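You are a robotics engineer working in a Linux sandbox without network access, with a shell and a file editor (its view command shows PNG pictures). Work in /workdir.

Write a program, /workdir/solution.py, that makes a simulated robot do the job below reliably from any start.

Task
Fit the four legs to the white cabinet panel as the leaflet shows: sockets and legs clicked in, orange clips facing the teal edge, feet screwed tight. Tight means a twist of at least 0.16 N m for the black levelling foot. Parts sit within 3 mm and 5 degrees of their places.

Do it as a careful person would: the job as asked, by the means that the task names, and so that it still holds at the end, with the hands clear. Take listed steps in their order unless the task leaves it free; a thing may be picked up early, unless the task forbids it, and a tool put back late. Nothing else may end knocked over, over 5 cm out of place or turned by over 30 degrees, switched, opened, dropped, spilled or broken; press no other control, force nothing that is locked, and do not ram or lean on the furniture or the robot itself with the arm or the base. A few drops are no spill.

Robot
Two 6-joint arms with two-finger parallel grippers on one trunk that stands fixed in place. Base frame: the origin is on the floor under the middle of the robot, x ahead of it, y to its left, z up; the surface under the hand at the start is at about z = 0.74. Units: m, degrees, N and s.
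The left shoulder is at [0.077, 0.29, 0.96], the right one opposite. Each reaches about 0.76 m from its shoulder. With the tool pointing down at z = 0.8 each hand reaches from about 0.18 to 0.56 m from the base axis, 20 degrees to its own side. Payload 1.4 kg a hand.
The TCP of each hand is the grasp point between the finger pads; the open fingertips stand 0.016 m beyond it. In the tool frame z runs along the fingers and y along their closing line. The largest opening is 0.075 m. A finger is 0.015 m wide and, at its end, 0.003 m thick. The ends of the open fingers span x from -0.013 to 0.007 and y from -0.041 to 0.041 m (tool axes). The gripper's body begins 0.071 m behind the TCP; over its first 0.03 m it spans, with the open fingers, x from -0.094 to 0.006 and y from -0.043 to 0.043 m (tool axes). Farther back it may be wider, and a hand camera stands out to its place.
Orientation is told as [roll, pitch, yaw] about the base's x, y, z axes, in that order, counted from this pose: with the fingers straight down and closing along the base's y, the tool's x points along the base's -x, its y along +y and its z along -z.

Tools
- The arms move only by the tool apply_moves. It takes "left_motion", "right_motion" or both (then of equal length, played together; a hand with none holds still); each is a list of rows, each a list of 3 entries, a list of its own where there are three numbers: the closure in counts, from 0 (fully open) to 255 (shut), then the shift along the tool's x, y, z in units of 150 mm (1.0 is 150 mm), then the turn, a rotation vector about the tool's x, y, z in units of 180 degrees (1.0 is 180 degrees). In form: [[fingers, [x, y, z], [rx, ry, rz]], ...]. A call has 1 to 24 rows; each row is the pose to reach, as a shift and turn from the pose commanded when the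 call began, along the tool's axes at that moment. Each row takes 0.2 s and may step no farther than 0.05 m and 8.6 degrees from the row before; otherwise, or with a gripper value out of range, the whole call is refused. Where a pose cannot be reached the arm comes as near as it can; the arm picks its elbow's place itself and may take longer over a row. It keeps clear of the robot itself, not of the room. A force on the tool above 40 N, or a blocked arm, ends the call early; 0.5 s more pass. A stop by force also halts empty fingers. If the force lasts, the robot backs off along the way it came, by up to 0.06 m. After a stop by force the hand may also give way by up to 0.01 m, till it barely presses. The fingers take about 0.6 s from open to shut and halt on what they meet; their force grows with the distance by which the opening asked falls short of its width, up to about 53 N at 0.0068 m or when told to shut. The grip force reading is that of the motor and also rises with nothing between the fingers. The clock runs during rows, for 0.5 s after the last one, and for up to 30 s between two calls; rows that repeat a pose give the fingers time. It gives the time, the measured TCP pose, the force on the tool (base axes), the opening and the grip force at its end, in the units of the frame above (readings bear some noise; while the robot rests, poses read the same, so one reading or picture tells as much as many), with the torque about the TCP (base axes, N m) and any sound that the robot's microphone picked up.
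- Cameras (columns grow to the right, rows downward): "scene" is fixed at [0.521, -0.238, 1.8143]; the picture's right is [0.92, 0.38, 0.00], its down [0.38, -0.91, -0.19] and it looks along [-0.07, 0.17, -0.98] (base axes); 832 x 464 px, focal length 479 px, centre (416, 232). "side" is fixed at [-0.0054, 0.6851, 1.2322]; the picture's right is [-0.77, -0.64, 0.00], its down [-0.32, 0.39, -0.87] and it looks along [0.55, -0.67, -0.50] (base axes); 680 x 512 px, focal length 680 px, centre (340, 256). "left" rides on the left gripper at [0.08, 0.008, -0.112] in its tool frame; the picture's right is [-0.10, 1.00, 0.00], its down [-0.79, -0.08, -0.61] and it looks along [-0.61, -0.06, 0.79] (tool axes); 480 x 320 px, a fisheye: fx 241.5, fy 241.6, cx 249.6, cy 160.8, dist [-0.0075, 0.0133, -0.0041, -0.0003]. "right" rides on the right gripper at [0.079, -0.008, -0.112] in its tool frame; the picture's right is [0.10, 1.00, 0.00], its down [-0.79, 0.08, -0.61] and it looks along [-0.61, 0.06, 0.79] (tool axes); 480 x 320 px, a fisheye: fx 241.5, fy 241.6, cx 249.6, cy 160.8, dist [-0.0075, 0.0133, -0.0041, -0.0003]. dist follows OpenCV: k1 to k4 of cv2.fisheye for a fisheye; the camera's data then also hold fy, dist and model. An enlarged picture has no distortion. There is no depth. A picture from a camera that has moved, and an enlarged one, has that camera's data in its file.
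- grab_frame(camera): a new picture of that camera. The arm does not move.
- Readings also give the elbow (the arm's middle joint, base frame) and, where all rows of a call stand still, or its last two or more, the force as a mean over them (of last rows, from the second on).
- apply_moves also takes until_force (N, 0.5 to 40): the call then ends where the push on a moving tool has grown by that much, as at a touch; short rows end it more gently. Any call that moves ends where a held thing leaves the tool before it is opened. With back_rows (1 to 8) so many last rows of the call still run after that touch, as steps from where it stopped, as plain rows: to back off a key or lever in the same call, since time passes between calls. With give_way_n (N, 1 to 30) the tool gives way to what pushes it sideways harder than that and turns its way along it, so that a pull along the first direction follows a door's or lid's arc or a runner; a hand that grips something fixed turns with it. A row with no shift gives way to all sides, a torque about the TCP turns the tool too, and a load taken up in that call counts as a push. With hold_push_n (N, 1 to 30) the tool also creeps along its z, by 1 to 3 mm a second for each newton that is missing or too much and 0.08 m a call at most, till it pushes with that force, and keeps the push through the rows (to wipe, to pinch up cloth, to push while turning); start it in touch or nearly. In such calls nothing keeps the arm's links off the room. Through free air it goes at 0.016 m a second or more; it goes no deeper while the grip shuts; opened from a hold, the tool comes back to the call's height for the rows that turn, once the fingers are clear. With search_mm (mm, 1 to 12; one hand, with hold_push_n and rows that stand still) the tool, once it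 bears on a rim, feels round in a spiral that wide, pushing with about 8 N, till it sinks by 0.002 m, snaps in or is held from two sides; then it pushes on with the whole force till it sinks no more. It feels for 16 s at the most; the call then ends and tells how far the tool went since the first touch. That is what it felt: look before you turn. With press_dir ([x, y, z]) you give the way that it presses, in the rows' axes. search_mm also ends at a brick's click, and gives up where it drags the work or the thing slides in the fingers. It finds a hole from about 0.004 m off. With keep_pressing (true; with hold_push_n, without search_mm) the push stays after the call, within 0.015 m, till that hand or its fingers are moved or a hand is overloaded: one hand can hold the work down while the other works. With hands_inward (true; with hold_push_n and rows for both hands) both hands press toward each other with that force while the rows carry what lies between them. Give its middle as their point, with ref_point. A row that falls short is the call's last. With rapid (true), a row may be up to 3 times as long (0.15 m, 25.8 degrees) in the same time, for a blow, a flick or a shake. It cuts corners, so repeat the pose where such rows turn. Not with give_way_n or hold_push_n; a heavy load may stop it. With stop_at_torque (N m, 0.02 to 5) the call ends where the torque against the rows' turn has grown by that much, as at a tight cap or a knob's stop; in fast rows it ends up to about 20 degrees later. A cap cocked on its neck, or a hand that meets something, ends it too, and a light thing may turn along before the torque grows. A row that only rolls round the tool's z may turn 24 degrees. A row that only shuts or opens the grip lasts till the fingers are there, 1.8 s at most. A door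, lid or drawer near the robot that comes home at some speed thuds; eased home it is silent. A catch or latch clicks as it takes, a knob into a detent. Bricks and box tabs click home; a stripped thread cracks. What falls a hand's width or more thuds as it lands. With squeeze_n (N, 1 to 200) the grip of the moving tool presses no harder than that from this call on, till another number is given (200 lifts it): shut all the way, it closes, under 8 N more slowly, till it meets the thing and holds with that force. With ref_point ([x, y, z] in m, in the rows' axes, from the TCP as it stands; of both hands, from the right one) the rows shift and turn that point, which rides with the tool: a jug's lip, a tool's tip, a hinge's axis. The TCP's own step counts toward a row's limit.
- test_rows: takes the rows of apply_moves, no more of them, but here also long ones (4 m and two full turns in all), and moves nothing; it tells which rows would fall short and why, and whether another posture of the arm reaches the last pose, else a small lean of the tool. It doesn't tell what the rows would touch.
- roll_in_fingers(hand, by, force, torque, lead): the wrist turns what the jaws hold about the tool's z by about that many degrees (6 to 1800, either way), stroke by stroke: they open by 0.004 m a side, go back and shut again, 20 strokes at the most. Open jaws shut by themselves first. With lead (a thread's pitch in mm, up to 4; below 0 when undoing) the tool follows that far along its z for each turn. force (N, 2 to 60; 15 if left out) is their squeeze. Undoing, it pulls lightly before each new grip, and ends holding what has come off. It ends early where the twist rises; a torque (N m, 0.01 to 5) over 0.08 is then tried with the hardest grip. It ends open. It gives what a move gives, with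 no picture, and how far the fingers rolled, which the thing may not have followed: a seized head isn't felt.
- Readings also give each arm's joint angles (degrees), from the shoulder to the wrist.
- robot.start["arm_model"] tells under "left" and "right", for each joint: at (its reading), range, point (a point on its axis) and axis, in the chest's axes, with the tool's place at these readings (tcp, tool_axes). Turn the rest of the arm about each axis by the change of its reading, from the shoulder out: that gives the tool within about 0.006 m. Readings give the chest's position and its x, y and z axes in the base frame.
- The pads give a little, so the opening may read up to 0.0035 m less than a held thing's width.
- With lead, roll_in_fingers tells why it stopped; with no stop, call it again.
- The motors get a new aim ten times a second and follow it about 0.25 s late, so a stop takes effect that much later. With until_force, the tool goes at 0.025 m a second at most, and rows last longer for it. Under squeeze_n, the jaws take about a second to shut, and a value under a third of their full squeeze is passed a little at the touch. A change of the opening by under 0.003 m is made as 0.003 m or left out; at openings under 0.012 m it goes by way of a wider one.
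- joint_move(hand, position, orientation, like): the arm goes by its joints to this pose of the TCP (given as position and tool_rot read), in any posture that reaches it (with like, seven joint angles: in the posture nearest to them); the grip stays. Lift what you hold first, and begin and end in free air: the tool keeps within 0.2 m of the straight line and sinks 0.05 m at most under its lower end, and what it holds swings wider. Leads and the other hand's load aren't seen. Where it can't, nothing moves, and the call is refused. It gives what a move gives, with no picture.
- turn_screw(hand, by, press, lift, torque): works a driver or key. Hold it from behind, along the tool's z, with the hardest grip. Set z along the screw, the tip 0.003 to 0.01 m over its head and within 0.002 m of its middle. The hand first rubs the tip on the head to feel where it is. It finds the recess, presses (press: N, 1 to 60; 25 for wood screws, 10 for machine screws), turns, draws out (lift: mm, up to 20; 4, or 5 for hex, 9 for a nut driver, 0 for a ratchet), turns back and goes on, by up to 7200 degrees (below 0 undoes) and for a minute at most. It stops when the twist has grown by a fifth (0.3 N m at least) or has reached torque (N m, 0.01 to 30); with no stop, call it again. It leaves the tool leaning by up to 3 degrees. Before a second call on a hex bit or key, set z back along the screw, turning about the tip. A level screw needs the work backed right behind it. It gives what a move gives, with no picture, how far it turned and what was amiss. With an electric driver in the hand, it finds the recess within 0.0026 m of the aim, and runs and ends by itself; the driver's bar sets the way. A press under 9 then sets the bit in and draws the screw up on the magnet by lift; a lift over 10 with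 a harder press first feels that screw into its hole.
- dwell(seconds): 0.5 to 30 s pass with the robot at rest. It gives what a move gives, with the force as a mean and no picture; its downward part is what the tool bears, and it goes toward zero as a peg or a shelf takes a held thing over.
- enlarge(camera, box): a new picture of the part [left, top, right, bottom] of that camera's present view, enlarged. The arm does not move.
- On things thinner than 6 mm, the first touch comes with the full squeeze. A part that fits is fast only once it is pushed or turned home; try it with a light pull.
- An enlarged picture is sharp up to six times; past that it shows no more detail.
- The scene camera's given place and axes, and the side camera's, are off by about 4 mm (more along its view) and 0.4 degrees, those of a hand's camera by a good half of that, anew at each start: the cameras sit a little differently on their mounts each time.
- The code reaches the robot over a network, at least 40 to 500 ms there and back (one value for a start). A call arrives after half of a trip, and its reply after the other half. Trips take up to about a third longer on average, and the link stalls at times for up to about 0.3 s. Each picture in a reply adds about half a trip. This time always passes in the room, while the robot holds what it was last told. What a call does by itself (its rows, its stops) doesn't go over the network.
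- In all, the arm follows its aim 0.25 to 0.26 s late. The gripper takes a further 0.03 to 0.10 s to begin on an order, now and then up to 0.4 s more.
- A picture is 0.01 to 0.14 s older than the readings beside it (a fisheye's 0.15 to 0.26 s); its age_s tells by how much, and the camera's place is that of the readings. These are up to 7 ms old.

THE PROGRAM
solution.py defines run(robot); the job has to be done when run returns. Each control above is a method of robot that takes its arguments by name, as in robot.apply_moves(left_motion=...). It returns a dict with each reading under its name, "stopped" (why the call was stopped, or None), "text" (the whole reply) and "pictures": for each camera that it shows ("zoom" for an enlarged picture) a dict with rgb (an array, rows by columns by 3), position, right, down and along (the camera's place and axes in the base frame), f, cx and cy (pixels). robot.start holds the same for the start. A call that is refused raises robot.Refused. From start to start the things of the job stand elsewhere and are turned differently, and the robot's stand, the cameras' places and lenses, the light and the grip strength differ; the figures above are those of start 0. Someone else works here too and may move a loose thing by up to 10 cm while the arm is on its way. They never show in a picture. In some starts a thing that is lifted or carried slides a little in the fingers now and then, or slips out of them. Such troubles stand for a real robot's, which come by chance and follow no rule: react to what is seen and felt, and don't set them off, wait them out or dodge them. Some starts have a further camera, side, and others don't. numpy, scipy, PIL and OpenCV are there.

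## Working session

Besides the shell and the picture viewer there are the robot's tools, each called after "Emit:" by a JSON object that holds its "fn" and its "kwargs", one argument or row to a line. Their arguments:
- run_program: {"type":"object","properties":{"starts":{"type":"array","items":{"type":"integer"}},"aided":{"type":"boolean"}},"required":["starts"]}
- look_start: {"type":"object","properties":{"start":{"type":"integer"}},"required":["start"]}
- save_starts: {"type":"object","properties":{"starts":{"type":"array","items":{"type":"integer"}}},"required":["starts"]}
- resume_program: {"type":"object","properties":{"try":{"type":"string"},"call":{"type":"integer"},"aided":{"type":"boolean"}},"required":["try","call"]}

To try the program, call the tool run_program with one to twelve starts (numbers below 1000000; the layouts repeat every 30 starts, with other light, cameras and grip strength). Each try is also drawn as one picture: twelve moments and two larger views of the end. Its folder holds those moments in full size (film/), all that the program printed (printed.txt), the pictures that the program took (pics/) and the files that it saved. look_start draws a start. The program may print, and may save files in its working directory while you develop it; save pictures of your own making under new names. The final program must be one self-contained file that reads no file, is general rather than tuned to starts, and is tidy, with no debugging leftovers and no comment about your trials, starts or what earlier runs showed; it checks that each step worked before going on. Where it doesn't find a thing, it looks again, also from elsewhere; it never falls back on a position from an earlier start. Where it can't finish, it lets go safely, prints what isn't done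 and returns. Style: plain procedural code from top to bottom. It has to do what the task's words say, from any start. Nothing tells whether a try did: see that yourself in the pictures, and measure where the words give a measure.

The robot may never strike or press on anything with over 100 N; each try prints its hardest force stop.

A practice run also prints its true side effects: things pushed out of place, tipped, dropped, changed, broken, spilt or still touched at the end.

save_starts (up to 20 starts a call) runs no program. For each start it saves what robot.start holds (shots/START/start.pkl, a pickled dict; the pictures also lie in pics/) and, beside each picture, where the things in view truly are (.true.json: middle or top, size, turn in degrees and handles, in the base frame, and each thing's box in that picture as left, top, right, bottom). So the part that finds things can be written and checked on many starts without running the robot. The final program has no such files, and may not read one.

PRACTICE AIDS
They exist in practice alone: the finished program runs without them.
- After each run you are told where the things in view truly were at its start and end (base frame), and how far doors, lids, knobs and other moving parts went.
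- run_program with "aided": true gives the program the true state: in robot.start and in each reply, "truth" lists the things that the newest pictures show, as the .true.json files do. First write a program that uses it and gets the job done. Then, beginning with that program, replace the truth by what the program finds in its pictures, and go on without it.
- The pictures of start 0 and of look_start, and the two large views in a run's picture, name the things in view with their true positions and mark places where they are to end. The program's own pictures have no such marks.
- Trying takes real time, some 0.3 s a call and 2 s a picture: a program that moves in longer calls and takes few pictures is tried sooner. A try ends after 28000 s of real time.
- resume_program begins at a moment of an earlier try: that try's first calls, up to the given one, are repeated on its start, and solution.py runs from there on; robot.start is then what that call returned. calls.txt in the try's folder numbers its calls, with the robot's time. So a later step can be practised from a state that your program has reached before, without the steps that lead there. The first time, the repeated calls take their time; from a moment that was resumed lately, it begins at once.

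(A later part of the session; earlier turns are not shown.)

```bash
cd /workdir && sed -n 1,380p src/e_job.py
```

```text
# ---------------------------------------------------------------- moving about

PARK = {"left": np.array([80, -10, 105, 80, 0, 0]) * DEG, "right": np.array([-80, -10, 105, 80, 0, 0]) * DEG}


def apart(first, second):
    """The distance and the angle between two poses."""
    change = vector_of((inverse(first) @ second).reshape(-1, 4, 4)).reshape(np.shape(second)[:-2] + (6,))
    return length(change[..., :3]), length(change[..., 3:])


def follow_route(hand, goal, gap, margin):
    arm = ARM[hand]
    arm["haven"] = None
    if not arm["held"] and gap < gap_of(hand):
        set_fingers(hand, gap)
    for share in (1, 0.6, 0.3):
        way = route(hand, read_angles(hand), goal, gap_of(hand), arm["held"], margin * share)
        if way:
            move(hand, way, share * (0.7 if arm["held"] else 1), rest=2)
            return
    raise Setback(f"no clear way for the {hand} arm")


def park(hand):
    if np.abs(read_angles(hand) - PARK[hand]).max() > 0.1:
        follow_route(hand, PARK[hand], FULL_GAP, 0.04)
        joint_move(hand, PARK[hand])


def travel(hand, tool, gap=0.0, margin=0.025):
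    """Go round all that is in the way to this pose, with the other arm parked; an empty hand opens to the gap."""
    park(HANDS[hand == "left"])
    follow_route(hand, motor_angles(hand, tool), gap, margin)
    ARM[hand]["haven"] = tool
    if ARM[hand]["held"]:
        check_grip(hand)
    else:
        set_fingers(hand, gap)


def straight(start, goal):
    """Poses along a straight line, without its start."""
    change = vector_of(inverse(start) @ goal)
    count = int(max(length(change[:3]) / 0.012, length(change[3:]) / (4 * DEG))) + 1
    return np.array([start @ pose_of(change * share) for share in np.arange(1, count + 1) / count])


def nudge(hand, tool):
    """Go straight to a pose near by, aiming past it by the joints' friction. Returns how far off the tool ends."""
    q, wanted = read_angles(hand), motor_angles(hand, straight(tool_pose(hand), tool))
    if slack(wanted).min() < -2 * DEG:
        raise Setback(f"the {hand} arm does not reach there")
    lag = np.clip(ARM[hand]["aim"] - q, -1.2 * DEG, 1.2 * DEG)
    move(hand, wanted + np.clip(lag + 3 * (wanted - q), np.minimum(lag, -FRICTION), np.maximum(lag, FRICTION)), rest=1)
    return tool_pose(hand)[:3, 3] - tool[:3, 3]


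def steer(hand, tool, tolerance=0.01):
    """Go straight to a pose near by, and correct till the tool is that near."""
    for _ in range(4):
        miss = length(nudge(hand, tool))
        if miss < tolerance:
            return
    if miss > tolerance + 0.006:
        raise Setback(f"the {hand} hand is held up")


def pushing(hand, tool, forces, point=(0, 0, 0)):
    """Motor angles that keep the tool in this pose while the downward push of that point runs through these values."""
    steps = np.concatenate([np.linspace(low, high, int(abs(high - low) / 3) + 2)[1:]
                            for low, high in zip(forces, forces[1:])])
    return np.array([motor_angles(hand, tool, -force * UP, point) for force in steps])


def relax(hand):
    """Take the push off the tool where it is."""
    drive(hand, [read_angles(hand)], pace=0.7, rest=1)


def check_grip(hand):
    kind = ARM[hand]["held"]["kind"]
    if gap_of(hand) < 0.01:
        ARM[hand]["held"] = None
        raise Setback(f"the {kind} is not in the fingers")
    if not -0.005 < gap_of(hand) - WIDTH[kind] < 0.002:
        raise Setback(f"the {kind} sits badly in the fingers")


def let_go(hand):
    kind, ARM[hand]["held"] = ARM[hand]["held"]["kind"], None
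    set_fingers(hand, min(max(OPENING[kind], gap_of(hand) + 0.008), FULL_GAP))


# ---------------------------------------------------------------- looking

MARKS = np.concatenate([top_corners("panel"), HOLES])


def screens():
    """The things behind which loose parts cannot be made out."""
    return JOB["fitted"] + [thing for thing in JOB["fixtures"] if thing["kind"] in ("leaflet", "beam")]


def survey():
    """Look at the whole table from above, with both arms parked."""
    for hand in HANDS:
        park(hand)
    whole = scene_view()
    find_panel(whole)
    JOB["fixtures"] = find_fixtures(whole)
    view = sharp_scene(whole)
    hide(view, JOB["fitted"])
    panel = fit(view, "panel", JOB["panel"]["pose"], (0.005, 0.005, 0.01, 0.003, 0.003, 0.05),
                (0.003, 0.002, 0.001, 0.001))["pose"]
    if not JOB["scene_lift"]:
        JOB["scene_lift"] = PANEL_TOP - panel[2, 3]
        view["pose"] = shift(z=JOB["scene_lift"]) @ view["pose"]
    move_panel(panel)
    JOB["scene_eye"] = view["pose"][:3, 3]
    hidden = [part for part in JOB["loose"] if part.get("hidden")]
    JOB["loose"] = hidden + parts_in(view, screens() + hidden)


def viewpoints(hand, points, count):
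    """Tool poses, as unlike each other as can be, from which the hand's camera takes in these points."""
    chance, trials = JOB["chance"], 12000
    places = points.mean(0) + chance.uniform((-0.2, -0.35, 0.17), (0.08, 0.35, 0.27), (trials, 3))
    tools = shift(*places.T) @ pointing(chance.uniform(-np.pi, np.pi, trials), chance.uniform(-35, 55, trials) * DEG)
    pixels = fisheye_pixels(hand, tools, points)
    tools = tools[((pixels > (85, 20)) & (pixels < (415, 230))).all((1, 2)) & (places[:, 0] > 0.27)]
    tools = tools[slack(motor_angles(hand, tools)) > 8 * DEG]
    q = motor_angles(hand, tools)
    room = clearances(hand, q, hand_balls(0), obstacles())[0]
    free = clearances(hand, q, hand_balls(0), [])[0]
    roomy = (room >= np.minimum(free, 0.05)).all(1) & (free.min(1) > 0.02)
    tools, q = tools[roomy], q[roomy]
    if not len(q):
        return []
    chosen = [np.argmin(length(q - np.median(q, 0)))]
    while len(chosen) < count:
        chosen.append(np.argmax(length(q[:, None] - q[chosen]).min(1)))
    return tools[chosen]


def solve_errors(hand, sights):
    """Find the arm's errors that best explain how the panel was seen. Returns each sight's miss, in rad."""
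    q, on_camera, seen = map(np.array, zip(*sights))

    def misses(shares):
        errors = shares * ERROR_SPREAD
        cameras = true_links(hand, q, errors)[:, 6] @ ARM[hand]["camera"] @ pose_of(errors[18:]) @ on_camera
        return np.append((unit(carry(inverse(cameras) @ JOB["panel"]["pose"], MARKS)) - seen) / 0.002, shares)

    result = least_squares(misses, ARM[hand]["errors"] / ERROR_SPREAD, loss="soft_l1", f_scale=2)
    ARM[hand]["errors"] = result.x * ERROR_SPREAD
    return 0.002 * np.sqrt((result.fun[:-len(ERROR_SPREAD)].reshape(len(q), -1) ** 2).mean(1))


def calibrate(hand):
    """Look at the panel from many sides, to learn how the arm differs from its readings."""
    sights, misses = [], []
    ARM[hand]["errors"] = np.zeros(len(ERROR_SPREAD))
    corners = carry(JOB["panel"]["pose"], top_corners("panel"))
    for tool in viewpoints(hand, corners, 10):
        travel(hand, tool, margin=0.05)
        view, pose = hand_view(hand, corners, 25), JOB["panel"]["pose"]
        hide(view, [])
        if len(sights) < 3:
            pose = rough_match(view, "panel", pose, 0.07)[0]
        panel = fit(view, "panel", pose, (0.02, 0.02, 0.02, 0.08, 0.08, 0.08),
                    (0.03, 0.03, 0.02, 0.015, 0.01, 0.006, 0.004, 0.002, 0.001, 0.001))
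        if panel["share"] > 0.7:
            rays = unit(carry(inverse(view["pose"]) @ panel["pose"], MARKS))
            sights.append((read_angles(hand), view["on_camera"], rays))
            misses = solve_errors(hand, sights)
    if np.sum(np.less(misses, 0.005)) < 8:
        raise Setback(f"the {hand} hand's pictures of the panel do not agree")
    ARM[hand]["known"] = True


def look_at(hand, part):
    """Find a loose part anew with the hand's camera."""
    kind, centre = part["kind"], middle(part["kind"], part["pose"])
    view = hand_view(hand, outline(part), 30)
    hide(view, [other for other in JOB["loose"] + JOB["fitted"] if other is not part])
    seen = match(view, kind, centre, 0.014, [part["pose"]])
    if not is_seen(seen) and (seen["share"] < 0.7 or seen["outline"] < 25):
        JOB["misses"].append(centre)
        part["hidden"] = False
        raise Setback(f"the {kind} is not where it was")
    part["pose"] = seen["pose"]


def held_part(hand):
    held = ARM[hand]["held"]
    return {"kind": held["kind"], "pose": tool_pose(hand) @ held["grip"]}


def look_in_hand(hand):
    """See how the part sits in the fingers, where it can slide and swing but not move sideways."""
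    part, tool = held_part(hand), tool_pose(hand)
    kind, grip = part["kind"], ARM[hand]["held"]["grip"]
    view = hand_view(hand, outline(part), 25)
    view["plain"] = False
    hide(view, [])
    spread = (0.004, 0.001, 0.004, 0.02, 0.04, 0.1 if kind == "clip" else 0.02)
    guesses = [tool @ shift(x, 0, z) @ spin("y", swing * DEG) @ grip for swing in range(-24, 25, 6)
               for x, z in ((0, 0), (-0.007, 0), (0.007, 0), (0, -0.007), (0, 0.007))]

    def likelihood(trial):
        slid = length(middle(kind, trial["pose"]) - middle(kind, part["pose"]))
        return trial["share"] - apart(part["pose"], trial["pose"])[1] / (60 * DEG) - slid / 0.2

    seen = max((fit(view, kind, guess, spread, (0.004, 0.003, 0.002, 0.002, 0.001, 0.001), tool[:3, :3])
                for guess in guesses), key=likelihood)
    if seen["share"] > 0.55 and seen["outline"] > 25:
        ARM[hand]["held"]["grip"] = inverse(tool) @ seen["pose"]


def stack_at(hole):
    return [part for part in JOB["fitted"] if part["hole"] == hole]


def look_at_panel(hand, hole):
    """A picture of a hole and what stands in it, and how far the panel is off as this arm sees it from here."""
    panel = JOB["panel"]["pose"]
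    marks = np.vstack([circle(0.09, 0, 8), 0.13 * UP * bool(stack_at(hole))])
    view = hand_view(hand, carry(panel, HOLES[hole] + marks))
    view["plain"] = False
    if ARM[hand]["held"]:
        view["hidden"].append(project(view, outline(held_part(hand))))
    hide(view, JOB["loose"] + JOB["fitted"])
    seen = fit(view, "panel", panel, (0.005, 0.005, 0.002, 0.015, 0.015, 0.03),
               (0.01, 0.007, 0.005, 0.003, 0.002, 0.001))
    if (1 - seen["share"]) * seen["outline"] > 4 + 0.2 * seen["outline"]:
        raise Setback("the panel is not where it was")
    return view, seen["pose"] @ inverse(panel)


def see_fitted(view, part, poses, spread):
    """The best fit of a fitted part from these guesses. One that is missing before it is fast is struck off."""
    hide(view, [other for other in JOB["loose"] + JOB["fitted"]
                if other.get("hole") != part["hole"] or other["kind"] != part["kind"] and top_of(other) > top_of(part)])
    seen = max((fit(view, part["kind"], pose, spread, (0.006, 0.004, 0.003, 0.002, 0.001, 0.001)) for pose in poses),
               key=lambda trial: trial["merit"])
    aside = carry(inverse(poses[0]), middle(part["kind"], seen["pose"]))[:2]
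    if seen["outline"] > 20 and seen["share"] < 0.55 or length(aside) > 0.007:
        part["doubts"] += 1
        if part["doubts"] > 1 and not part["fast"]:
            JOB["fitted"] = [other for other in JOB["fitted"] if other is not part]
        raise Setback(f"the {part['kind']} does not stand in its place")
    return seen


def top_of(part):
    return SEAT[part["kind"]] + HEIGHT[part["kind"]]


def look_at_hole(hand, hole):
    """How far the panel is off as this arm sees it from here, and how far the hole or the top of what stands in it."""
    view, change = look_at_panel(hand, hole)
    point = carry(JOB["panel"]["pose"], HOLES[hole])
    found = carry(change, point)
    if stack_at(hole):
        part = max(stack_at(hole), key=top_of)
        spread = (0.001, 0.001, 0.001, 0.02, 0.02, 0.01) if part["fast"] else (0.002, 0.002, 0.006, 0.05, 0.05, 0.01)
        seen = see_fitted(view, part, [change @ part["pose"]], spread)["pose"]
        point, found = (carry(pose, HEIGHT[part["kind"]] * UP) for pose in (part["pose"], seen))
    return change, shift(*found) @ spin("z", heading(change)) @ shift(*-point)


def look_at_clip(hand, clip):
    """See which way a fitted clip faces. Returns how far the panel is off from here, and whether the clip showed well."""
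    view, change = look_at_panel(hand, clip["hole"])
    guesses = change @ clip["pose"] @ spin("z", np.arange(0, 360, 12) * DEG)
    seen = see_fitted(view, clip, guesses, (0.001, 0.001, 0.003, 0.02, 0.02, 0.2))
    if seen["outline"] > 30:
        clip["pose"] = clip["pose"] @ spin("z", heading(inverse(guesses[0]) @ seen["pose"]))
    return change, seen["outline"] > 60 and seen["share"] > 0.7


def look_over(points):
    """Take a hand to where its camera best sees these points. Returns which hand, or None."""
    options = []
    for hand in HANDS:
        for tool in viewpoints(hand, points, 16):
            eye = carry(tool, ARM[hand]["camera"][:3, 3])
            options.append((in_sight(eye, points).mean() - length(eye - points.mean(0)), hand, tool))
    if not options:
        return None
    _, hand, tool = max(options, key=lambda option: option[0])
    travel(hand, tool, margin=0.04)
    return hand


def search(kind):
    """Look over the table with the hands' cameras, first where the scene camera is blind, till such a part is found."""
    patch = np.stack(np.meshgrid(*[np.linspace(-0.08, 0.08, 5)] * 2, 0.0), -1).reshape(-1, 3)
    points = np.stack(np.meshgrid(np.arange(0.18, 0.81, 0.02), np.arange(-0.6, 0.6, 0.02), TABLE + 0.02), -1)
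    points = points.reshape(-1, 3)[on_table(points.reshape(-1, 3), 0.01)]
    points = points[distance_to([thing for thing in obstacles() if thing["kind"] != "table"], points) > 0.02]
    needs = 1.0 + 5 * ~in_sight(JOB["scene_eye"], points) + JOB["chance"].uniform(0, JOB["setbacks"], len(points))
    near = np.abs(points[:, None] - points).max(-1) < 0.085
    while needs.sum() > 30:
        index = np.argmax(near @ needs)
        needs[near[index]] = 0
        hand = look_over(points[near[index]])
        if hand:
            view = hand_view(hand, points[index] + 1.5 * patch)
            found = [dict(part, hidden=True) for part in parts_in(view, screens() + JOB["loose"])
                     if part["kind"] == kind and part["share"] > 0.78]
            JOB["loose"] += found
            if found:
                return


# ---------------------------------------------------------------- handling loose parts

def pick(hand, part, tools, costs):
    """Take the part with the best of these grips, as seen from close by. Returns whether one of them fits."""
    kind, looked = part["kind"], False
    for _ in range(4):
        turns = apart(tool_pose(hand), part["pose"] @ tools)[1]
        cost, index = best_of(picking_costs(hand, part, tools, costs) + 8 * looked * np.minimum(turns, 0.5))
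        if np.isinf(cost):
            return False
        tool = part["pose"] @ tools[index]
        if looked and turns[index] < 15 * DEG:
            break
        travel(hand, tool @ shift(z=-HOVER), OPENING[kind])
        look_at(hand, part)
        looked = True
    else:
        raise Setback(f"the {kind} does not lie still")
    if apart(tool_pose(hand), tool @ shift(z=-HOVER))[1] > 3 * DEG:
        steer(hand, tool @ shift(z=-HOVER), 0.005)
    if kind == "clip":
        tool = shift(z=-0.002) @ tool
    steer(hand, tool @ shift(z=-0.02), 0.002)
    steer(hand, tool, 0.0015)
    grip = inverse(tool_pose(hand)) @ part["pose"]
    set_fingers(hand, 0)
    if not -0.005 < gap_of(hand) - WIDTH[kind] < 0.002:
        JOB["misses"].append(middle(kind, part["pose"]))
        set_fingers(hand, FULL_GAP if gap_of(hand) > WIDTH[kind] else OPENING[kind])
        steer(hand, tool @ shift(z=-HOVER), 0.01)
        raise Setback(f"the fingers missed the {kind}")
    grip = spin("x", np.arcsin(grip[1, 2]) * np.sign(grip[2, 2])) @ grip if abs(grip[2, 2]) > 0.7 else spin(
        "z", -np.arcsin(grip[1, 2]) * np.sign(grip[0, 2])) @ grip
    grip[1, 3] = 0
    ARM[hand]["held"] = {"kind": kind, "grip": grip, "from": [part["pose"]]}
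    JOB["loose"] = [other for other in JOB["loose"] if other is not part]
    steer(hand, shift(z=LIFT) @ tool, 0.007)
    steer(hand, shift(z=LIFT) @ tool @ shift(z=-0.03), 0.01)
    check_grip(hand)
    return True


def put_down(hand, wished=()):
    """Put the held part down as wished, or else where it suits the grip, if need be from just above that place."""
    held = ARM[hand]["held"]
    kind = held["kind"]
    free = free_spots({"kind": kind, "pose": (held["from"] + [np.eye(4)])[0]})
    spots = [*wished, *(spot["pose"] for spot in free), *held["from"]]
    turns = spin("z", np.arange(0, 1 if kind == "clip" else 360, 5) * DEG)
    for above, pose in ((above, pose) for above in (0, 0.005, 0.012, 0.025) for pose in spots):
        raised = {"kind": kind, "pose": shift(z=above) @ pose}
        cost, index = best_of(picking_costs(hand, raised, turns @ inverse(held["grip"])))
        if np.isfinite(cost):
            break
    else:
        raise Setback(f"there is no place to put the {kind} down")
    travel(hand, shift(z=LIFT) @ raised["pose"] @ turns[index] @ inverse(held["grip"]) @ shift(z=-0.03))
    look_in_hand(hand)
    tool = raised["pose"] @ turns[index] @ inverse(held["grip"])
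    steer(hand, shift(z=LIFT) @ tool, 0.003)
    steer(hand, shift(z=-0.002) @ tool, 0.004)
```

```bash
cd /workdir && sed -n 381,756p src/e_job.py
```

```text
    let_go(hand)
    JOB["loose"].append({"kind": kind, "pose": pose})
    steer(hand, tool @ shift(z=-HOVER), 0.01)


def drag(hand, part, tool, way, fingertip):
    """Draw a part along the table with the shut fingertips; where one is given, that corner bears on its top."""
    travel(hand, shift(z=0.02) @ tool @ shift(z=-HOVER))
    before = middle(part["kind"], part["pose"])
    look_at(hand, part)
    tool = shift(*(middle(part["kind"], part["pose"]) - before)[:2]) @ tool
    steer(hand, shift(z=0.03) @ tool, 0.002)
    steer(hand, tool, 0.002)
    for step in np.linspace(0, DRAG, 5):
        pulled = shift(*step * way) @ tool
        if fingertip is None:
            steer(hand, shift(*0.2 * step * way) @ pulled, 0.005)
        else:
            move(hand, [motor_angles(hand, shift(z=-0.005) @ pulled, 4 * (0.3 * way - UP), fingertip)], 0.2, rest=1)
    part.update(pose=shift(*DRAG * way) @ part["pose"], hidden=False)
    relax(hand)
    steer(hand, shift(z=0.03) @ pulled)


# ---------------------------------------------------------------- fitting

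def insert(hand, hole):
    """Put the held part in at this hole, or on what stands there, and let go of it."""
    held, snaps = ARM[hand]["held"], JOB["snaps"]
    kind = held["kind"]
    top = RIM[kind] - SEAT[kind]
    turns = spin("z", np.arange(0, 1 if kind == "clip" else 360, 5) * DEG)
    look_in_hand(hand)
    for attempt in range(3):
        tools = turns @ inverse(held["grip"])
        cost, index = best_of(placing_costs(hand, kind, hole, tools))
        if np.isinf(cost):
            break
        travel(hand, shift(z=top + 0.03) @ seat(kind, hole) @ tools[index])
        look_in_hand(hand)
        tool = turns[index] @ inverse(held["grip"])
        if np.isinf(placing_costs(hand, kind, hole, tool[None])[0]) and apart(tool, tools[index])[1] > 2 * DEG:
            continue
        tool = look_at_hole(hand, hole)[1] @ seat(kind, hole) @ tool
        for peck in range(5 + 3 * attempt):
            aside = shift(*0.0014 * np.sqrt(peck) * spin("z", 2.4 * peck + attempt)[:3, 0])
            if enters(hand, aside @ shift(z=top) @ tool) and sinks(hand, tool, snaps):
                relax(hand)
                JOB["fitted"].append({"kind": kind, "pose": seat(kind, hole), "hole": hole, "doubts": 0,
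                                      "presses": 0, "turned": 0.0, "fast": JOB["snaps"] > snaps})
                let_go(hand)
                steer(hand, shift(z=top + 0.03) @ tool, 0.012)
                return
        steer(hand, shift(z=top + 0.03) @ tool, 0.01)
        check_grip(hand)
    raise Setback(f"the {kind} does not go in")


def lean_on(hand, tool, force):
    """From about this pose, push down with that force. Returns how far below the pose the tool gets."""
    lag = ARM[hand]["aim"] - motor_angles(hand, tool)
    drive(hand, lag + pushing(hand, tool, (0, force)), 0.6, rest=2)
    return tool[2, 3] - tool_pose(hand)[2, 3]


def enters(hand, tool):
    """Set the held part on the rim, where the tool has this pose, and push lightly. Returns whether it gives way."""
    steer(hand, shift(z=0.005) @ tool, 0.003)
    for _ in range(4):
        miss = nudge(hand, shift(z=-0.001) @ tool)
        if length(miss[:2]) < 0.001 and miss[2] < 0.001 or miss[2] < -0.003:
            break
    if lean_on(hand, tool, 8 if ARM[hand]["held"]["kind"] == "socket" else 5) > 0.0035:
        return True
    relax(hand)
    return False


def sinks(hand, tool, snaps):
    """Bring a part that has entered down toward its seat, where the tool has this pose. Returns whether it goes."""
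    kind = ARM[hand]["held"]["kind"]
    if kind == "socket":
        press(hand, tool, snaps)
        return True
    offset = tool_pose(hand)[:3, 3] - tool[:3, 3]
    tool, goal = shift(*offset[:2] / 2) @ tool, 0.007 if kind == "leg" else 0.0
    for level in np.linspace(offset[2], goal, int(max(offset[2], 0) / 0.02) + 2)[1:]:
        if nudge(hand, shift(z=level) @ tool)[2] > 0.004 and lean_on(hand, shift(z=level) @ tool, 4) < -0.005:
            relax(hand)
            return False
    return True


def press(hand, tool, snaps, fingertip=None):
    """Press down ever harder, easing off each time, till there is one more snap than this.

    A fingertip on a leg is free to drift and tilt the leg, so each push is aimed against that.
    """
    rest, against = 0, np.zeros(2)
    for force in (14, 18, 22, 26, 30, 35):
        if JOB["snaps"] > snaps:
            return
        aim = shift(*against, tool_pose(hand)[2, 3] - tool[2, 3] - 0.002) @ tool
        stopped = drive(hand, pushing(hand, aim, (rest, force, force, force, 6), fingertip or (0, 0, 0)), 0.8)
        rest = 0 if stopped else 6
        if fingertip:
            against = np.clip(against + 0.8 * (tool - tool_pose(hand))[:2, 3], -0.015, 0.015)


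FROM_ABOVE = ((0.008, 0), (0.05, 0))


def reach_for(part, tools, costs, gap, ways):
    """Bring the better hand near a fitted part, for the best of these poses. Returns the hand and that pose."""
    tools = part["pose"] @ tools
    rated = np.array([rate(hand, tools, gap, obstacles(), ways, costs(hand, tools)) for hand in HANDS])
    cost, (side, *index) = best_of(rated)
    if np.isinf(cost):
        raise Setback(f"the {part['kind']} cannot be reached")
    hand, tool = HANDS[side], tools[tuple(index)]
    travel(hand, shift(z=ways[-1][0]) @ tool @ shift(z=-ways[-1][1]), gap)
    return hand, tool


def click_socket(socket):
    """Take hold of a socket that stands in its hole and press it home."""
    (tools, costs), snaps = grips("socket"), JOB["snaps"]
    hand, tool = reach_for(socket, tools, lambda hand, tools: costs + strain(hand, tools, 26), OPENING["socket"], FROM_ABOVE)
    tool = look_at_hole(hand, socket["hole"])[1] @ tool
    steer(hand, shift(z=0.012) @ tool, 0.002)
    nudge(hand, shift(z=-0.002) @ tool)
    set_fingers(hand, 0)
    press(hand, tool, snaps)
    relax(hand)
    socket["fast"] = JOB["snaps"] > snaps
    set_fingers(hand, OPENING["socket"])
    steer(hand, shift(z=0.04) @ tool, 0.01)
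    if not socket["fast"]:
        raise Setback("the socket does not click in")


def click_leg(leg):
    """Set a leg upright in its socket and press it home with the shut fingertips."""
    snaps, tilts = JOB["snaps"], np.arange(-35, 76, 5) * DEG
    if leg["presses"] == 3:
        pull_out(leg)
        raise Setback("the leg was taken out again")
    tools = shift(z=HEIGHT["leg"]) @ pointing(np.arange(0, 360, 10)[:, None] * DEG, tilts)
    tools = tools @ shift(-np.clip(0.05 * tilts, -0.008, 0.007), 0, -0.016)
    hand, tool = reach_for(leg, tools, lambda hand, tools: strain(hand, tools, 26) - tools[..., 2, 2] ** 2, 0, FROM_ABOVE)
    fingertip = tuple(carry(inverse(tool) @ leg["pose"], HEIGHT["leg"] * UP))
    upright, leaning = (change @ tool for change in look_at_hole(hand, leg["hole"]))
    steer(hand, shift(z=0.012) @ leaning, 0.002)
    nudge(hand, shift(z=-0.002) @ leaning)
    press(hand, upright, snaps, fingertip)
    relax(hand)
    leg.update(fast=JOB["snaps"] > snaps, presses=leg["presses"] + 1)
    steer(hand, shift(z=0.04) @ upright, 0.01)
    if not leg["fast"]:
        raise Setback("the leg does not click in")


def pull_out(leg):
    """Lift a leg out of its socket."""
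    tools, costs = grips("leg")
    hand, tool = reach_for(leg, tools, lambda hand, tools: costs, OPENING["leg"], ((0, 0), (0.03, 0), (0.06, 0)))
    grip = inverse(tool) @ leg["pose"]
    tool = look_at_hole(hand, leg["hole"])[1] @ tool
    steer(hand, shift(z=0.035) @ tool, 0.0015)
    steer(hand, tool, 0.002)
    set_fingers(hand, 0)
    ARM[hand]["held"] = {"kind": "leg", "grip": grip, "from": []}
    check_grip(hand)
    JOB["fitted"] = [other for other in JOB["fitted"] if other is not leg]
    steer(hand, shift(z=0.06) @ tool)


def best_strokes(foot):
    """The hand and the run of poses round the foot, clockwise from above, that turn it best."""
    tools, costs = grips("foot", True)
    tools, best = seat("foot", foot["hole"]) @ tools[::-1], (np.inf,)
    for hand in HANDS:
        rated = rate(hand, tools, OPENING["foot"], obstacles(), ((0, 0), (-0.012, 0), (0.035, 0)), costs)
        for count in range(4, 23):
            runs = np.max([np.roll(rated, -step, 0) for step in range(count)], 0) + 40 / (count - 1)
            cost, (first, style) = best_of(runs)
            if cost < best[0]:
                best = cost, hand, np.roll(tools, -first, 0)[:count, style]
    if np.isinf(best[0]):
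        raise Setback("the foot cannot be turned")
    return best[1:]


def screw_tight(foot):
    """Turn the foot down stroke by stroke, slowly toward the end, till two strokes in turn meet a firm twist."""
    hand, tools = best_strokes(foot)
    travel(hand, shift(z=0.035) @ tools[0], OPENING["foot"])
    change = look_at_hole(hand, foot["hole"])[1]
    tools, axis, firm = change @ tools, change @ foot["pose"], 0
    first = foot["turned"]
    while firm < 2:
        if foot["turned"] > 5 * 360 * DEG:
            raise Setback("the foot does not come tight")
        left = 2.7 * 360 * DEG - foot["turned"]
        step = 7.5 * DEG if left > 30 * DEG and not firm else 2 * DEG
        span = min((len(tools) - 1) * 7.5 * DEG, 22 * step, left if step > 2 * DEG else np.inf)
        angles = np.linspace(0, span, int(np.ceil(span / step - 1e-6)) + 1)
        stroke = shift(z=-(np.minimum(foot["turned"] + angles, 6 * np.pi) - min(first, 6 * np.pi)) / (2 * np.pi) * 0.004) @ axis @ spin(
            "z", -angles) @ inverse(axis) @ tools[0]
        steer(hand, stroke[0], 0.0015)
        set_fingers(hand, 0)
        if abs(gap_of(hand) - WIDTH["foot"]) > 0.004:
            set_fingers(hand, OPENING["foot"])
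            raise Setback("the fingers missed the foot")
        start, aims = tool_pose(hand), motor_angles(hand, stroke, -3 * UP)
        move(hand, aims[:1])
        stopped = drive(hand, aims[1:], rest=1, stop_at_torque=0.22)
        turned = -vector_of(tool_pose(hand) @ inverse(start))[5]
        foot["turned"] += turned
        firm = firm + 1 if stopped and (not firm or turned < 10 * DEG) else 1 if stopped else 0
        relax(hand)
        set_fingers(hand, OPENING["foot"])
        move(hand, motor_angles(hand, stroke[:int(turned / angles[1]) + 1][::-1][::int(7.5 * DEG / step)]))
    foot["fast"] = True
    steer(hand, shift(z=0.035) @ tools[0], 0.01)


def turn_clip(clip):
    """Turn a fitted clip on its leg toward the teal edge."""
    home, others = seat("clip", clip["hole"]), obstacles(clip)
    turn = home @ spin("z", -np.clip(askew(clip), -30 * DEG, 30 * DEG)) @ inverse(home)
    (tools, costs), ways = grips("clip", True), ((0, 0), (0, 0.025), (0, 0.05), (0, 0.08))

    def turning_costs(hand, tools):
        return rate(hand, turn @ tools, OPENING["clip"], others, ways, rate(hand, tools, WIDTH["clip"], others, costs=costs))

    hand, tool = reach_for(clip, tools, turning_costs, OPENING["clip"], ways)
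    grip = inverse(clip["pose"]) @ tool
    change = look_at_clip(hand, clip)[0]
    tool = change @ clip["pose"] @ grip
    steer(hand, tool @ shift(z=-0.02), 0.002)
    steer(hand, tool, 0.0012)
    set_fingers(hand, 0)
    clip["pose"] = clip["pose"] @ spin("z", -np.clip(askew(clip), -35 * DEG, 35 * DEG))
    tool = change @ clip["pose"] @ grip
    nudge(hand, tool)
    set_fingers(hand, OPENING["clip"])
    steer(hand, tool @ shift(z=-0.05))


def askew(clip):
    return heading(inverse(JOB["panel"]["pose"]) @ clip["pose"])


def face_edge(clip):
    """See that a fitted clip faces the teal edge, and turn it where it does not."""
    for attempt in range(7):
        hand = look_over(carry(clip["pose"], box_corners(BOXES["clip"][1])))
        if hand and look_at_clip(hand, clip)[1]:
            if abs(askew(clip)) < (2 + 0.2 * attempt) * DEG:
                clip["fast"] = True
                return
            turn_clip(clip)
    raise Setback("the clip is not seen to face the teal edge")


def fit_part(kind, hole):
    """Get a part of this kind to the hole and make it fast, going on from wherever that stands."""
    for turn in range(8):
        for part in stack_at(hole):
            if part["kind"] == kind:
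                if not part["fast"]:
                    {"socket": click_socket, "leg": click_leg, "clip": face_edge, "foot": screw_tight}[kind](part)
                return
        loose, fitted = (sum(part["kind"] == kind for part in JOB[place]) for place in ("loose", "fitted"))
        if not loose or loose + fitted < NEEDED[kind] and (JOB["setbacks"] % 3, turn) == (2, 0):
            search(kind)
        plan = choose(kind, hole)
        hand = plan["hand"]
        if "way" in plan:
            drag(hand, plan["part"], plan["tool"], plan["way"], plan["fingertip"])
            survey()
        elif pick(hand, plan["part"], plan["tools"], plan["costs"]):
            if "spot" in plan:
                put_down(hand, [plan["spot"]["pose"]])
            else:
                insert(hand, hole)
    raise Setback(f"no good grip on a {kind} was found")


def withdraw(hand):
    """Take the hand off whatever it touches, straight back to where it last stood free."""
    arm = ARM[hand]
    haven, arm["haven"] = arm["haven"], None
    if gap_of(hand) < 0.01:
        arm["held"] = None
    if haven is not None and apart(tool_pose(hand), haven)[0] > 0.015:
        relax(hand)
        if arm["fingers"] == 255 and gap_of(hand) > 0.01 and not arm["held"]:
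            set_fingers(hand, min(gap_of(hand) + 0.015, FULL_GAP))
        nudge(hand, haven)


def start_afresh():
    """Draw the hands back, put down what they hold and look at the table anew."""
    for hand in HANDS:
        withdraw(hand)
        if ARM[hand]["held"]:
            put_down(hand)
    survey()


def persist(step, *arguments):
    """Try a step till it works, each try from a fresh look at the table. Returns whether it did."""
    for JOB["setbacks"] in range(9):
        try:
            start_afresh()
            step(*arguments)
            return True
        except (Setback, JOB["robot"].Refused) as trouble:
            print(f"Setback: {trouble}.")
    return False


def begin(robot):
    """Note where the cameras sit on the hands, and park both arms."""
    JOB.update(robot=robot, readings=robot.start, chance=np.random.default_rng(0), snaps=0, scene_lift=0.0,
               panel={"kind": "panel", "pose": np.eye(4)}, fixtures=[], loose=[], fitted=[], misses=[])
    for hand in HANDS:
        picture = robot.start["pictures"][hand]
        ARM[hand] = {"errors": np.zeros(len(ERROR_SPREAD)), "fingers": 0, "held": None, "haven": None, "known": False,
                     "camera": inverse(read_pose(hand)) @ camera_pose(picture),
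                     "lens": np.array([picture["f"], picture["cx"], picture["cy"]])}
    for hand in HANDS:
        joint_move(hand, PARK[hand])


def fitting_order():
    """The leaflet's steps, each from the farthest hole to the nearest; holes 2 and 3 lie by the teal edge."""
    places = carry(JOB["panel"]["pose"], HOLES)
    holes = np.argsort(-np.min([length(places - SHOULDER[hand]) for hand in HANDS], 0))
    return [(kind, int(hole)) for kind in ("socket", "leg", "clip", "foot") for hole in holes if kind != "clip" or hole > 1]


def calibrate_arms():
    for hand in HANDS:
        if not ARM[hand]["known"]:
            calibrate(hand)


def check_clips():
    """See that the clips have kept their way while the feet were screwed on."""
    for part in JOB["fitted"]:
        if part["kind"] == "clip":
            face_edge(part)


def leave():
    """See that the hands have let go of everything."""
    if any(ARM[hand]["held"] for hand in HANDS):
        raise Setback("a hand is not empty")


def run(robot):
    begin(robot)
    if not persist(calibrate_arms):
        print("Nothing is done: the work could not be seen well enough.")
        return
    todo = fitting_order()
    while todo and persist(fit_part, *todo[0]):
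        todo.pop(0)
    undone = [f"the {kind} at hole {hole}" for kind, hole in todo]
    if not todo and not persist(check_clips):
        undone.append("the way that the clips face")
    persist(leave)
    print("Not done: " + ", ".join(undone) if undone else "All done.")
```

```bash
cd /workdir && cat src/z_dev.py && cat t24.py t27.py t9.py lg.sh mk.sh && ls runs 2>/dev/null | tail; ls
```

```text
# ================================================================ development only
import pickle, time, os, traceback
from PIL import Image
DEV = {"n": 0, "truth": {}, "t0": time.time()}
NAMES = {'socket': 'black leg socket', 'leg': 'grey cabinet leg', 'clip': 'orange plinth clip', 'foot': 'black levelling foot', 'panel': 'white cabinet panel'}
np.set_printoptions(precision=1, suppress=True, linewidth=200)
def log(*a):
    open("log.txt", "a").write(f"{DEV['n']} " + " ".join(str(x) for x in a) + "\n")
def hook(name):
    def deco(f):
        old = globals()[name]
        globals()[name] = lambda *a, **k: f(old, *a, **k)
    return deco
@hook("ask")
def _(old, control, **k):
    r = old(control, **k); DEV["n"] += 1
    if control == "dwell": log("   dwell")
    if "truth" in r and r.get("pictures"): DEV["truth"] = r["truth"]
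    extra = [f"{a}: {v}" for a, v in r.items() if not a.startswith(('left_', 'right_', 'chest', 'time', 'text', 'truth', 'pictures', 'stopped', 'stops', 'taken')) and 'joints allow' not in a and 'times; it' not in a]
    if extra or r.get("stopped"): log("   !", r.get("stopped") or "", extra or "")
    return r
def near_truth(kind, point):
    T = [t for t in DEV["truth"] if t["name"] == NAMES[kind]]
    return min(T, key=lambda t: length(np.array(t["centre"]) - point)) if T else None
def centre_of(part):
    return middle(part["kind"], part["pose"]) if part["kind"] != "clip" else carry(part["pose"], (0.009, 0, 0.008))
def versus(part):
    t = near_truth(part["kind"], centre_of(part))
    if not t: return ""
    return f"err{(centre_of(part) - t['centre'] - DEV.get('off', 0)) * 1000} tilt {tilt_of(part['pose']):.0f}/{t.get('tilt')}" + (
        f" head {wrap(heading(part['pose']) - (t['yaw'] - 90) * DEG) / DEG:.1f}" if part["kind"] == "clip" else "")
def keep(view, name, things):
    im = np.ascontiguousarray(view["rgb"].astype(np.uint8))
    if "open" in view: im[view["open"] < 0.5, 2] = 160
    for t in things:
        if t["kind"] in HEIGHT:
            for p in visible_edges(view, t["kind"], t["pose"], 0.002)[1]: cv2.circle(im, (int(p[0]), int(p[1])), 1, (0, 255, 0), -1)
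    Image.fromarray(im).save(f"z_{DEV['n']:04d}_{name}.jpg", quality=88)
    if name != "survey":
        v = {k: x for k, x in view.items() if k not in ("grey", "panel", "clip")}; v["rgb"] = v["rgb"].astype(np.uint8); v["open"] = v["open"].astype(np.uint8)
        pickle.dump((v, things, DEV["truth"], state()), open(f"z_{DEV['n']:04d}_{name}.pkl", "wb"))
def state():
    return {"JOB": {k: v for k, v in JOB.items() if k not in ("robot", "readings")}, "ARM": ARM, "off": DEV.get("off", 0), "n": DEV["n"],
            "readings": {k: v for k, v in JOB["readings"].items() if k not in ("pictures", "truth", "text")}}
@hook("hand_view")
def _(old, *a):
    DEV["view"] = old(*a); return DEV["view"]
@hook("sharp_scene")
def _(old, *a):
    DEV["whole_truth"] = DEV["truth"]; DEV["view"] = old(*a); return DEV["view"]
@hook("fit")
def _(old, *a):
    r = old(*a); DEV.setdefault("fits", []).append(r); return r
@hook("survey")
def _(old):
    old(); DEV["truth"] = DEV["whole_truth"]; pickle.dump((DEV["truth"], state()), open(f"s_{DEV['n']:04d}.pkl", "wb"))
    t = near_truth("panel", 0)
    if t: DEV["off"] = (carry(JOB["panel"]["pose"], (0.003, 0, 0)) - t["centre"]) * (1, 1, 0)
    log("survey", "".join(sorted(p["kind"][0] for p in JOB["loose"])), "panel", JOB["panel"]["pose"][:2, 3] * 1000, round(heading(JOB["panel"]["pose"]) / DEG, 1), "off", DEV.get("off", 0) * 1000)
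    keep(DEV["view"], "survey", JOB["loose"] + JOB["fitted"] + [JOB["panel"]])
@hook("solve_errors")
def _(old, hand, sights):
    r = old(hand, sights); DEV["cal"] = r; return r
@hook("calibrate")
def _(old, hand):
    try: old(hand)
    finally: log("calibrate", hand, DEV.get("cal", 0) * 1000)
@hook("match")
def _(old, *a):
    DEV["match"] = old(*a); return DEV["match"]
@hook("look_at")
def _(old, hand, part):
    before = dict(part)
    try: old(hand, part)
    finally:
        m = DEV["match"]; log("  look_at", f"share {m['share']:.2f} found {m['outline']:.0f} moved", (centre_of(m) - centre_of(before)) * 1000, f"{np.arccos(np.clip(m['pose'][:3,2]@before['pose'][:3,2],-1,1))/DEG:.0f}deg", versus(m)); keep(DEV["view"], "at", [m])
@hook("look_in_hand")
def _(old, hand, *a):
    before = held_part(hand); DEV["fits"] = []; r = old(hand, *a); m = min(DEV["fits"], key=lambda f: np.abs(f["pose"] - held_part(hand)["pose"]).sum()); R = tool_pose(hand)[:3, :3]
    log("  in_hand", f"share {m['share']:.2f} found {m['outline']:.0f} moved", R.T @ (centre_of(m) - centre_of(before)) * 1000, R.T @ vector_of(m["pose"] @ inverse(before["pose"]))[3:] / DEG, versus(m))
    keep(DEV["view"], "hand", [m]); return r
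@hook("look_at_hole")
def _(old, hand, hole, *a):
    DEV["fits"] = []
    try: return old(hand, hole, *a)
    finally:
        m = DEV["fits"][0]; d = carry(m["pose"], HOLES[hole]) - carry(JOB["panel"]["pose"], HOLES[hole])
        log("  at_hole", f"share {m['share']:.2f} found {m['outline']:.0f} moved", d * 1000, vector_of(m["pose"] @ inverse(JOB["panel"]["pose"]))[3:] / DEG,
            *[f"| {p['kind']} {p['share']:.2f} {p['outline']:.0f} top {(carry(inverse(m['pose']), carry(p['pose'], HEIGHT[p['kind']] * UP)) - HOLES[hole] - (SEAT[p['kind']] + HEIGHT[p['kind']]) * UP) * 1000} tilt {tilt_of(inverse(m['pose']) @ p['pose']):.1f}" for p in DEV["fits"][1:]])
        keep(DEV["view"], "hole", DEV["fits"][1:] + [m])
@hook("choose")
def _(old, kind, hole):
    p = old(kind, hole); log(" plan", p["hand"], f"{p['cost']:.1f}", middle(kind, p["part"]["pose"]) * 1000, f"tilt {tilt_of(p['part']['pose']):.0f}", f"drag {p['way'][:2]*10} tool tilt {np.arccos(-p['tool'][2,2])/DEG:.0f}" if "way" in p else f"stage {p['spot']['pose'][:2,3]*1000}" if "spot" in p else ""); return p
@hook("steer")
def _(old, hand, tool, *a):
    n = DEV["n"]; old(hand, tool, *a)
    if DEV.get("verbose"): log("    steer", DEV["n"] - n, (tool_pose(hand)[:3, 3] - tool[:3, 3]) * 1000, f"{apart(tool_pose(hand), tool)[1] / DEG:.1f}deg lag", (ARM[hand]["aim"] - read_angles(hand)) / DEG)
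@hook("set_fingers")
def _(old, hand, gap):
    n = DEV["n"]; old(hand, gap)
    if gap == 0 and DEV["n"] > n and gap_of(hand) > 0.002 and not DEV.get("screwing"): log("  shut", gap_of(hand), f"tilt {np.arccos(-tool_pose(hand)[2,2])/DEG:.0f}")
@hook("enters")
def _(old, hand, tool):
    r = old(hand, tool); log("  enters", r, (tool_pose(hand)[:3, 3] - tool[:3, 3]) * 1000, f"tilt {np.arccos(-tool[2,2])/DEG:.0f}"); return r
@hook("sinks")
def _(old, hand, tool, snaps):
    r = old(hand, tool, snaps); log("  sinks", r, (tool_pose(hand)[:3, 3] - tool[:3, 3]) * 1000); return r
@hook("look_at_clip")
def _(old, hand, clip):
    DEV["fits"] = []
    try: return old(hand, clip)
    finally:
        m = max(DEV["fits"][1:] or DEV["fits"], key=lambda f: f["merit"]); P = DEV["fits"][0]
        log("  at_clip", f"panel {P['share']:.2f} {P['outline']} clip {m['share']:.2f} {m['outline']} askew {heading(inverse(P['pose']) @ m['pose']) / DEG:.1f}", (carry(inverse(P["pose"]), m["pose"][:3, 3]) - HOLES[clip["hole"]]) * 1000, versus(m))
        keep(DEV["view"], "clip", [m, P])
@hook("parts_in")
def _(old, view, known):
    r = old(view, known)
    if "on_camera" in view: log("  search", [(p["kind"], (middle(p["kind"], p["pose"]) * 1000).round().tolist(), round(p["share"], 2)) for p in r]); keep(view, "search", r)
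    return r
@hook("pushing")
def _(old, hand, tool, forces, *a):
    log("   push", max(forces), (tool_pose(hand)[:3, 3] - DEV.get("press", tool)[:3, 3]) * 1000); return old(hand, tool, forces, *a)
@hook("press")
def _(old, hand, tool, *a):
    DEV["press"] = tool
    try: return old(hand, tool, *a)
    finally: DEV.pop("press"); log("   pressed", (tool_pose(hand)[:3, 3] - tool[:3, 3]) * 1000, f"tilt {np.arccos(-tool[2,2])/DEG:.0f}")
@hook("drive")
def _(old, hand, *a, **k):
    start = tool_pose(hand); r = old(hand, *a, **k)
    if "stop_at_torque" in k: log("   stroke", f"{-vector_of(tool_pose(hand) @ inverse(start))[5] / DEG:.0f}", "z", round(tool_pose(hand)[2, 3] * 1000, 1), "T", reading(hand, "torque")[2], "F", reading(hand, "wrist_force"))
    return r
@hook("screw_tight")
def _(old, foot):
    DEV["screwing"] = True
    try: old(foot)
    finally: DEV["screwing"] = False; log("  turned", round(foot.get("turned", 0) / DEG))
@hook("persist")
def _(old, step, *a):
    def logged(*a):
        log("STEP", a, "t", round(time.time() - DEV["t0"]))
        pickle.dump(state(), open(f"state_{DEV['n']:04d}.pkl", "wb"))
        if DEV["n"] >= DEV.get("stop", 1e9): raise KeyboardInterrupt
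        step(*a)
    return old(logged, *a)
def print(*a):
    log("PRINT", *a); tb = traceback.format_exc().strip().split("\n")
    if len(tb) > 2: log("      via", " > ".join(l.split(" in ")[-1] for l in tb if l.strip().startswith("File") and l.split(" in ")[-1] not in ("_", "<lambda>", "logged")))
    import builtins; builtins.print(DEV["n"], *a)
@hook("run")
def _(old, robot):
    try:
        if not DEV.get("resume") and "script" in DEV:
            begin(robot); persist(calibrate_arms); survey(); return DEV["script"]()
        if not DEV.get("resume"): return old(robot)
        S = pickle.load(open(DEV["resume"], "rb")); S = S[-1] if isinstance(S, tuple) else S; JOB.update(S["JOB"], robot=robot, readings=S["readings"]); ARM.update(S["ARM"]); [a.setdefault("haven", None) for a in ARM.values()]; [(p.setdefault("presses", 0), p.setdefault("turned", 0.0)) for p in JOB["fitted"]]; DEV.update(off=S["off"], n=S["n"])
        if DEV.get("survey"): survey()
        if "script" in DEV: return DEV["script"]()
        todo = [s for s in fitting_order() if not any((p["kind"], p["hole"]) == s and p.get("fast") for p in JOB["fitted"])]
        while todo and persist(fit_part, *todo[0]): todo.pop(0)
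        if not todo: persist(check_clips)
        persist(leave)
    except KeyboardInterrupt: pass
    finally: log("END t", round(time.time() - DEV["t0"]))
from offl import *
np.set_printoptions(precision=2)
S=pickle.load(open('runs/033_start65/state_0255.pkl','rb')); JOB.update(S['JOB'],readings=S['readings']); ARM.update(S['ARM'])
leg=[p for p in JOB['fitted'] if p['kind']=='leg'][0]; print(leg['pose'][:3,3], [length(leg['pose'][:3,3]+0.1*UP-SHOULDER[h]) for h in HANDS])
tilts=np.arange(-35, 76, 5) * DEG
tools = shift(z=HEIGHT["leg"]) @ pointing(np.arange(0, 360, 10)[:, None] * DEG, tilts)
tools = leg['pose']@tools @ shift(-np.clip(0.05 * tilts, -0.008, 0.007), 0, -0.016)
for h in HANDS:
    c=rate(h,tools,0,obstacles(),FROM_ABOVE,strain(h,tools,26)-tools[...,2,2]**2); print(h,c.min(0)); 
    i=np.unravel_index(c.argmin(),c.shape); print(i,motor_angles(h,tools[i])/DEG,motor_angles(h,tools[i],-26*UP)/DEG)
from offl import *
np.set_printoptions(precision=3)
L=pickle.load(open('v/layouts.pkl','rb'))
for h in HANDS: ARM[h]={'errors':np.zeros(24)}
order=['socket','leg','clip','foot']
for a in sys.argv[1:]:
    k,kind=a.split(':'); k=int(k)
    JOB.update(L[k],chance=np.random.default_rng(0),setbacks=0,misses=[],fitted=[]); i=order.index(kind); JOB.setdefault('scene_eye',np.array([0.521,-0.238,1.8143]))
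    JOB['fitted']=[{'kind':kd,'pose':seat(kd,h),'hole':h} for kd in order[:i] for h in range(4) if kd!='clip' or h>1]
    JOB['loose']=[dict(o) for o in JOB['loose'] if order.index(o['kind'])>=i]
    print('layout',k,kind,[round(hardship(p),1) for p in JOB['loose'] if p['kind']==kind])
    for _,hole in [s for s in fitting_order() if s[0]==kind]:
        for turn in range(6):
            t0=time.time()
            try: p=choose(kind,hole)
            except Setback as e: print('   ',e); JOB['setbacks']+=2; continue
            part=p['part']; print('  ',hole,p['hand'],f"{p['cost']:.1f}",middle(kind,part['pose'])[:2],f"drag {p['way'][:2]} tilt {np.arccos(-p['tool'][2,2])/DEG:.0f} tip {(carry(p['tool'],(0,0,.016))-middle(kind,part['pose']))}" if 'way' in p else f"stage {p['spot']['pose'][:2,3]}" if 'spot' in p else '',f'{time.time()-t0:.0f}s',flush=True)
            if 'way' in p: part['pose']=shift(*DRAG*p['way'])@part['pose']
            elif 'spot' in p: part['pose']=p['spot']['pose']
            else:
                JOB['loose']=[o for o in JOB['loose'] if o is not part]; JOB['fitted'].append({'kind':kind,'pose':seat(kind,hole),'hole':hole}); JOB['setbacks']=0; break
exec(open('/workdir/offl.py').read())
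np.set_printoptions(precision=1)
def load(f):
    v,things,T,S=pickle.load(open(f,'rb')); JOB.update(S['JOB'],readings=S['readings']); ARM.update(S['ARM']); v=dict(big(v),open=v['open'].astype(np.float32)); return v,things,T,S
if __name__=='__main__':
  for f,hole,H in (('025_start0/z_0069',0,(530,75)),('025_start0/z_0111',0,(530,75)),('025_start0/z_0230',0,(530,75)),('025_start0/z_0268',1,(530,-135)),('020_start0/z_0145',2,(380,75)),('020_start0/z_0246',3,(380,-135))):
    v,things,T,S=load(f'runs/{f}_hole.pkl'); hand=[h for h in HANDS if ARM[h]['held']][0]
    part=held_part(hand); hide(v,[]); r=fit(v,'socket',part['pose'],(0.01,0.01,0.01,0.2,0.2,0.2),(0.003,0.002,0.001,0.001))
    t,_=true_of(T,part); true=np.array(t['centre'])*1000-(*H,758); c=middle('socket',r['pose']); ray=unit(c-v['pose'][:3,3])
    hide(v,[part]+JOB['loose']+JOB['fitted']); p=fit(v,'panel',things[-1]['pose'],(0.02,0.02,0.02,0.1,0.1,0.1),(0.003,0.002,0.001,0.001))
    h0=carry(things[-1]['pose'],HOLES[hole]); h1=carry(p['pose'],HOLES[hole])
    print(f,'ray',ray,'same pic vs hand pic',(c-middle('socket',part['pose']))*1000,'rel err',(c-h0)*1000-true,'free panel',(h1-h0)*1000, vector_of(p['pose']@inverse(JOB['panel']['pose']))[3:]/DEG)
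#!/bin/bash
# lg.sh run [from] [to]
grep -v "   push\|dwell" /workdir/runs/$1/log.txt | awk -v a=${2:-0} -v b=${3:-99999} '$1>=a && $1<=b' | sed 's/the commanded pose is now the measured one//; s/  */ /g; s/\[ /[/g' | cut -c1-170
#!/bin/bash
# mk.sh [python lines]: dev build;  mk.sh final: plain build
cd /workdir
if [ "$1" = final ]; then cat src/[a-y]_*.py > solution.py; else cat src/[a-z]_*.py > solution.py; echo "$1" >> solution.py; fi
python -c "import ast;ast.parse(open('solution.py').read())" && wc -l solution.py
036_start68
036_start95
037_start125
037_start127
037_start74
037_start77
037_start81
037_start85
037_start86
037_start98
dev_base.py
e1.py
e2.py
e3.py
e4.py
e5.py
e6.py
e7.py
ed.py
errmodel.py
exp.py
exp1.py
exp2.py
kin_test.py
lagan.py
lg.sh
lib0.py
mk.sh
mk_layouts.py
mk_layouts2.py
o1.txt
o2.txt
offl.py
pics
plansim.py
pnp0.py
probe.py
rs.py
rs2.py
runs
sc1.py
sheet.py
shots
solution.py
src
src_033
start0
t1.py
t10.py
t11.py
t12.py
t13.py
t14.py
t15.py
t16.py
t17.py
t18.py
t19.py
t2.py
t20.py
t21.py
t22.py
t23.py
t24.py
t25.py
t26.py
t27.py
t28.py
t3.py
t4.py
t5.py
t6.py
t7.py
t8.py
t9.py
truth.py
v
```

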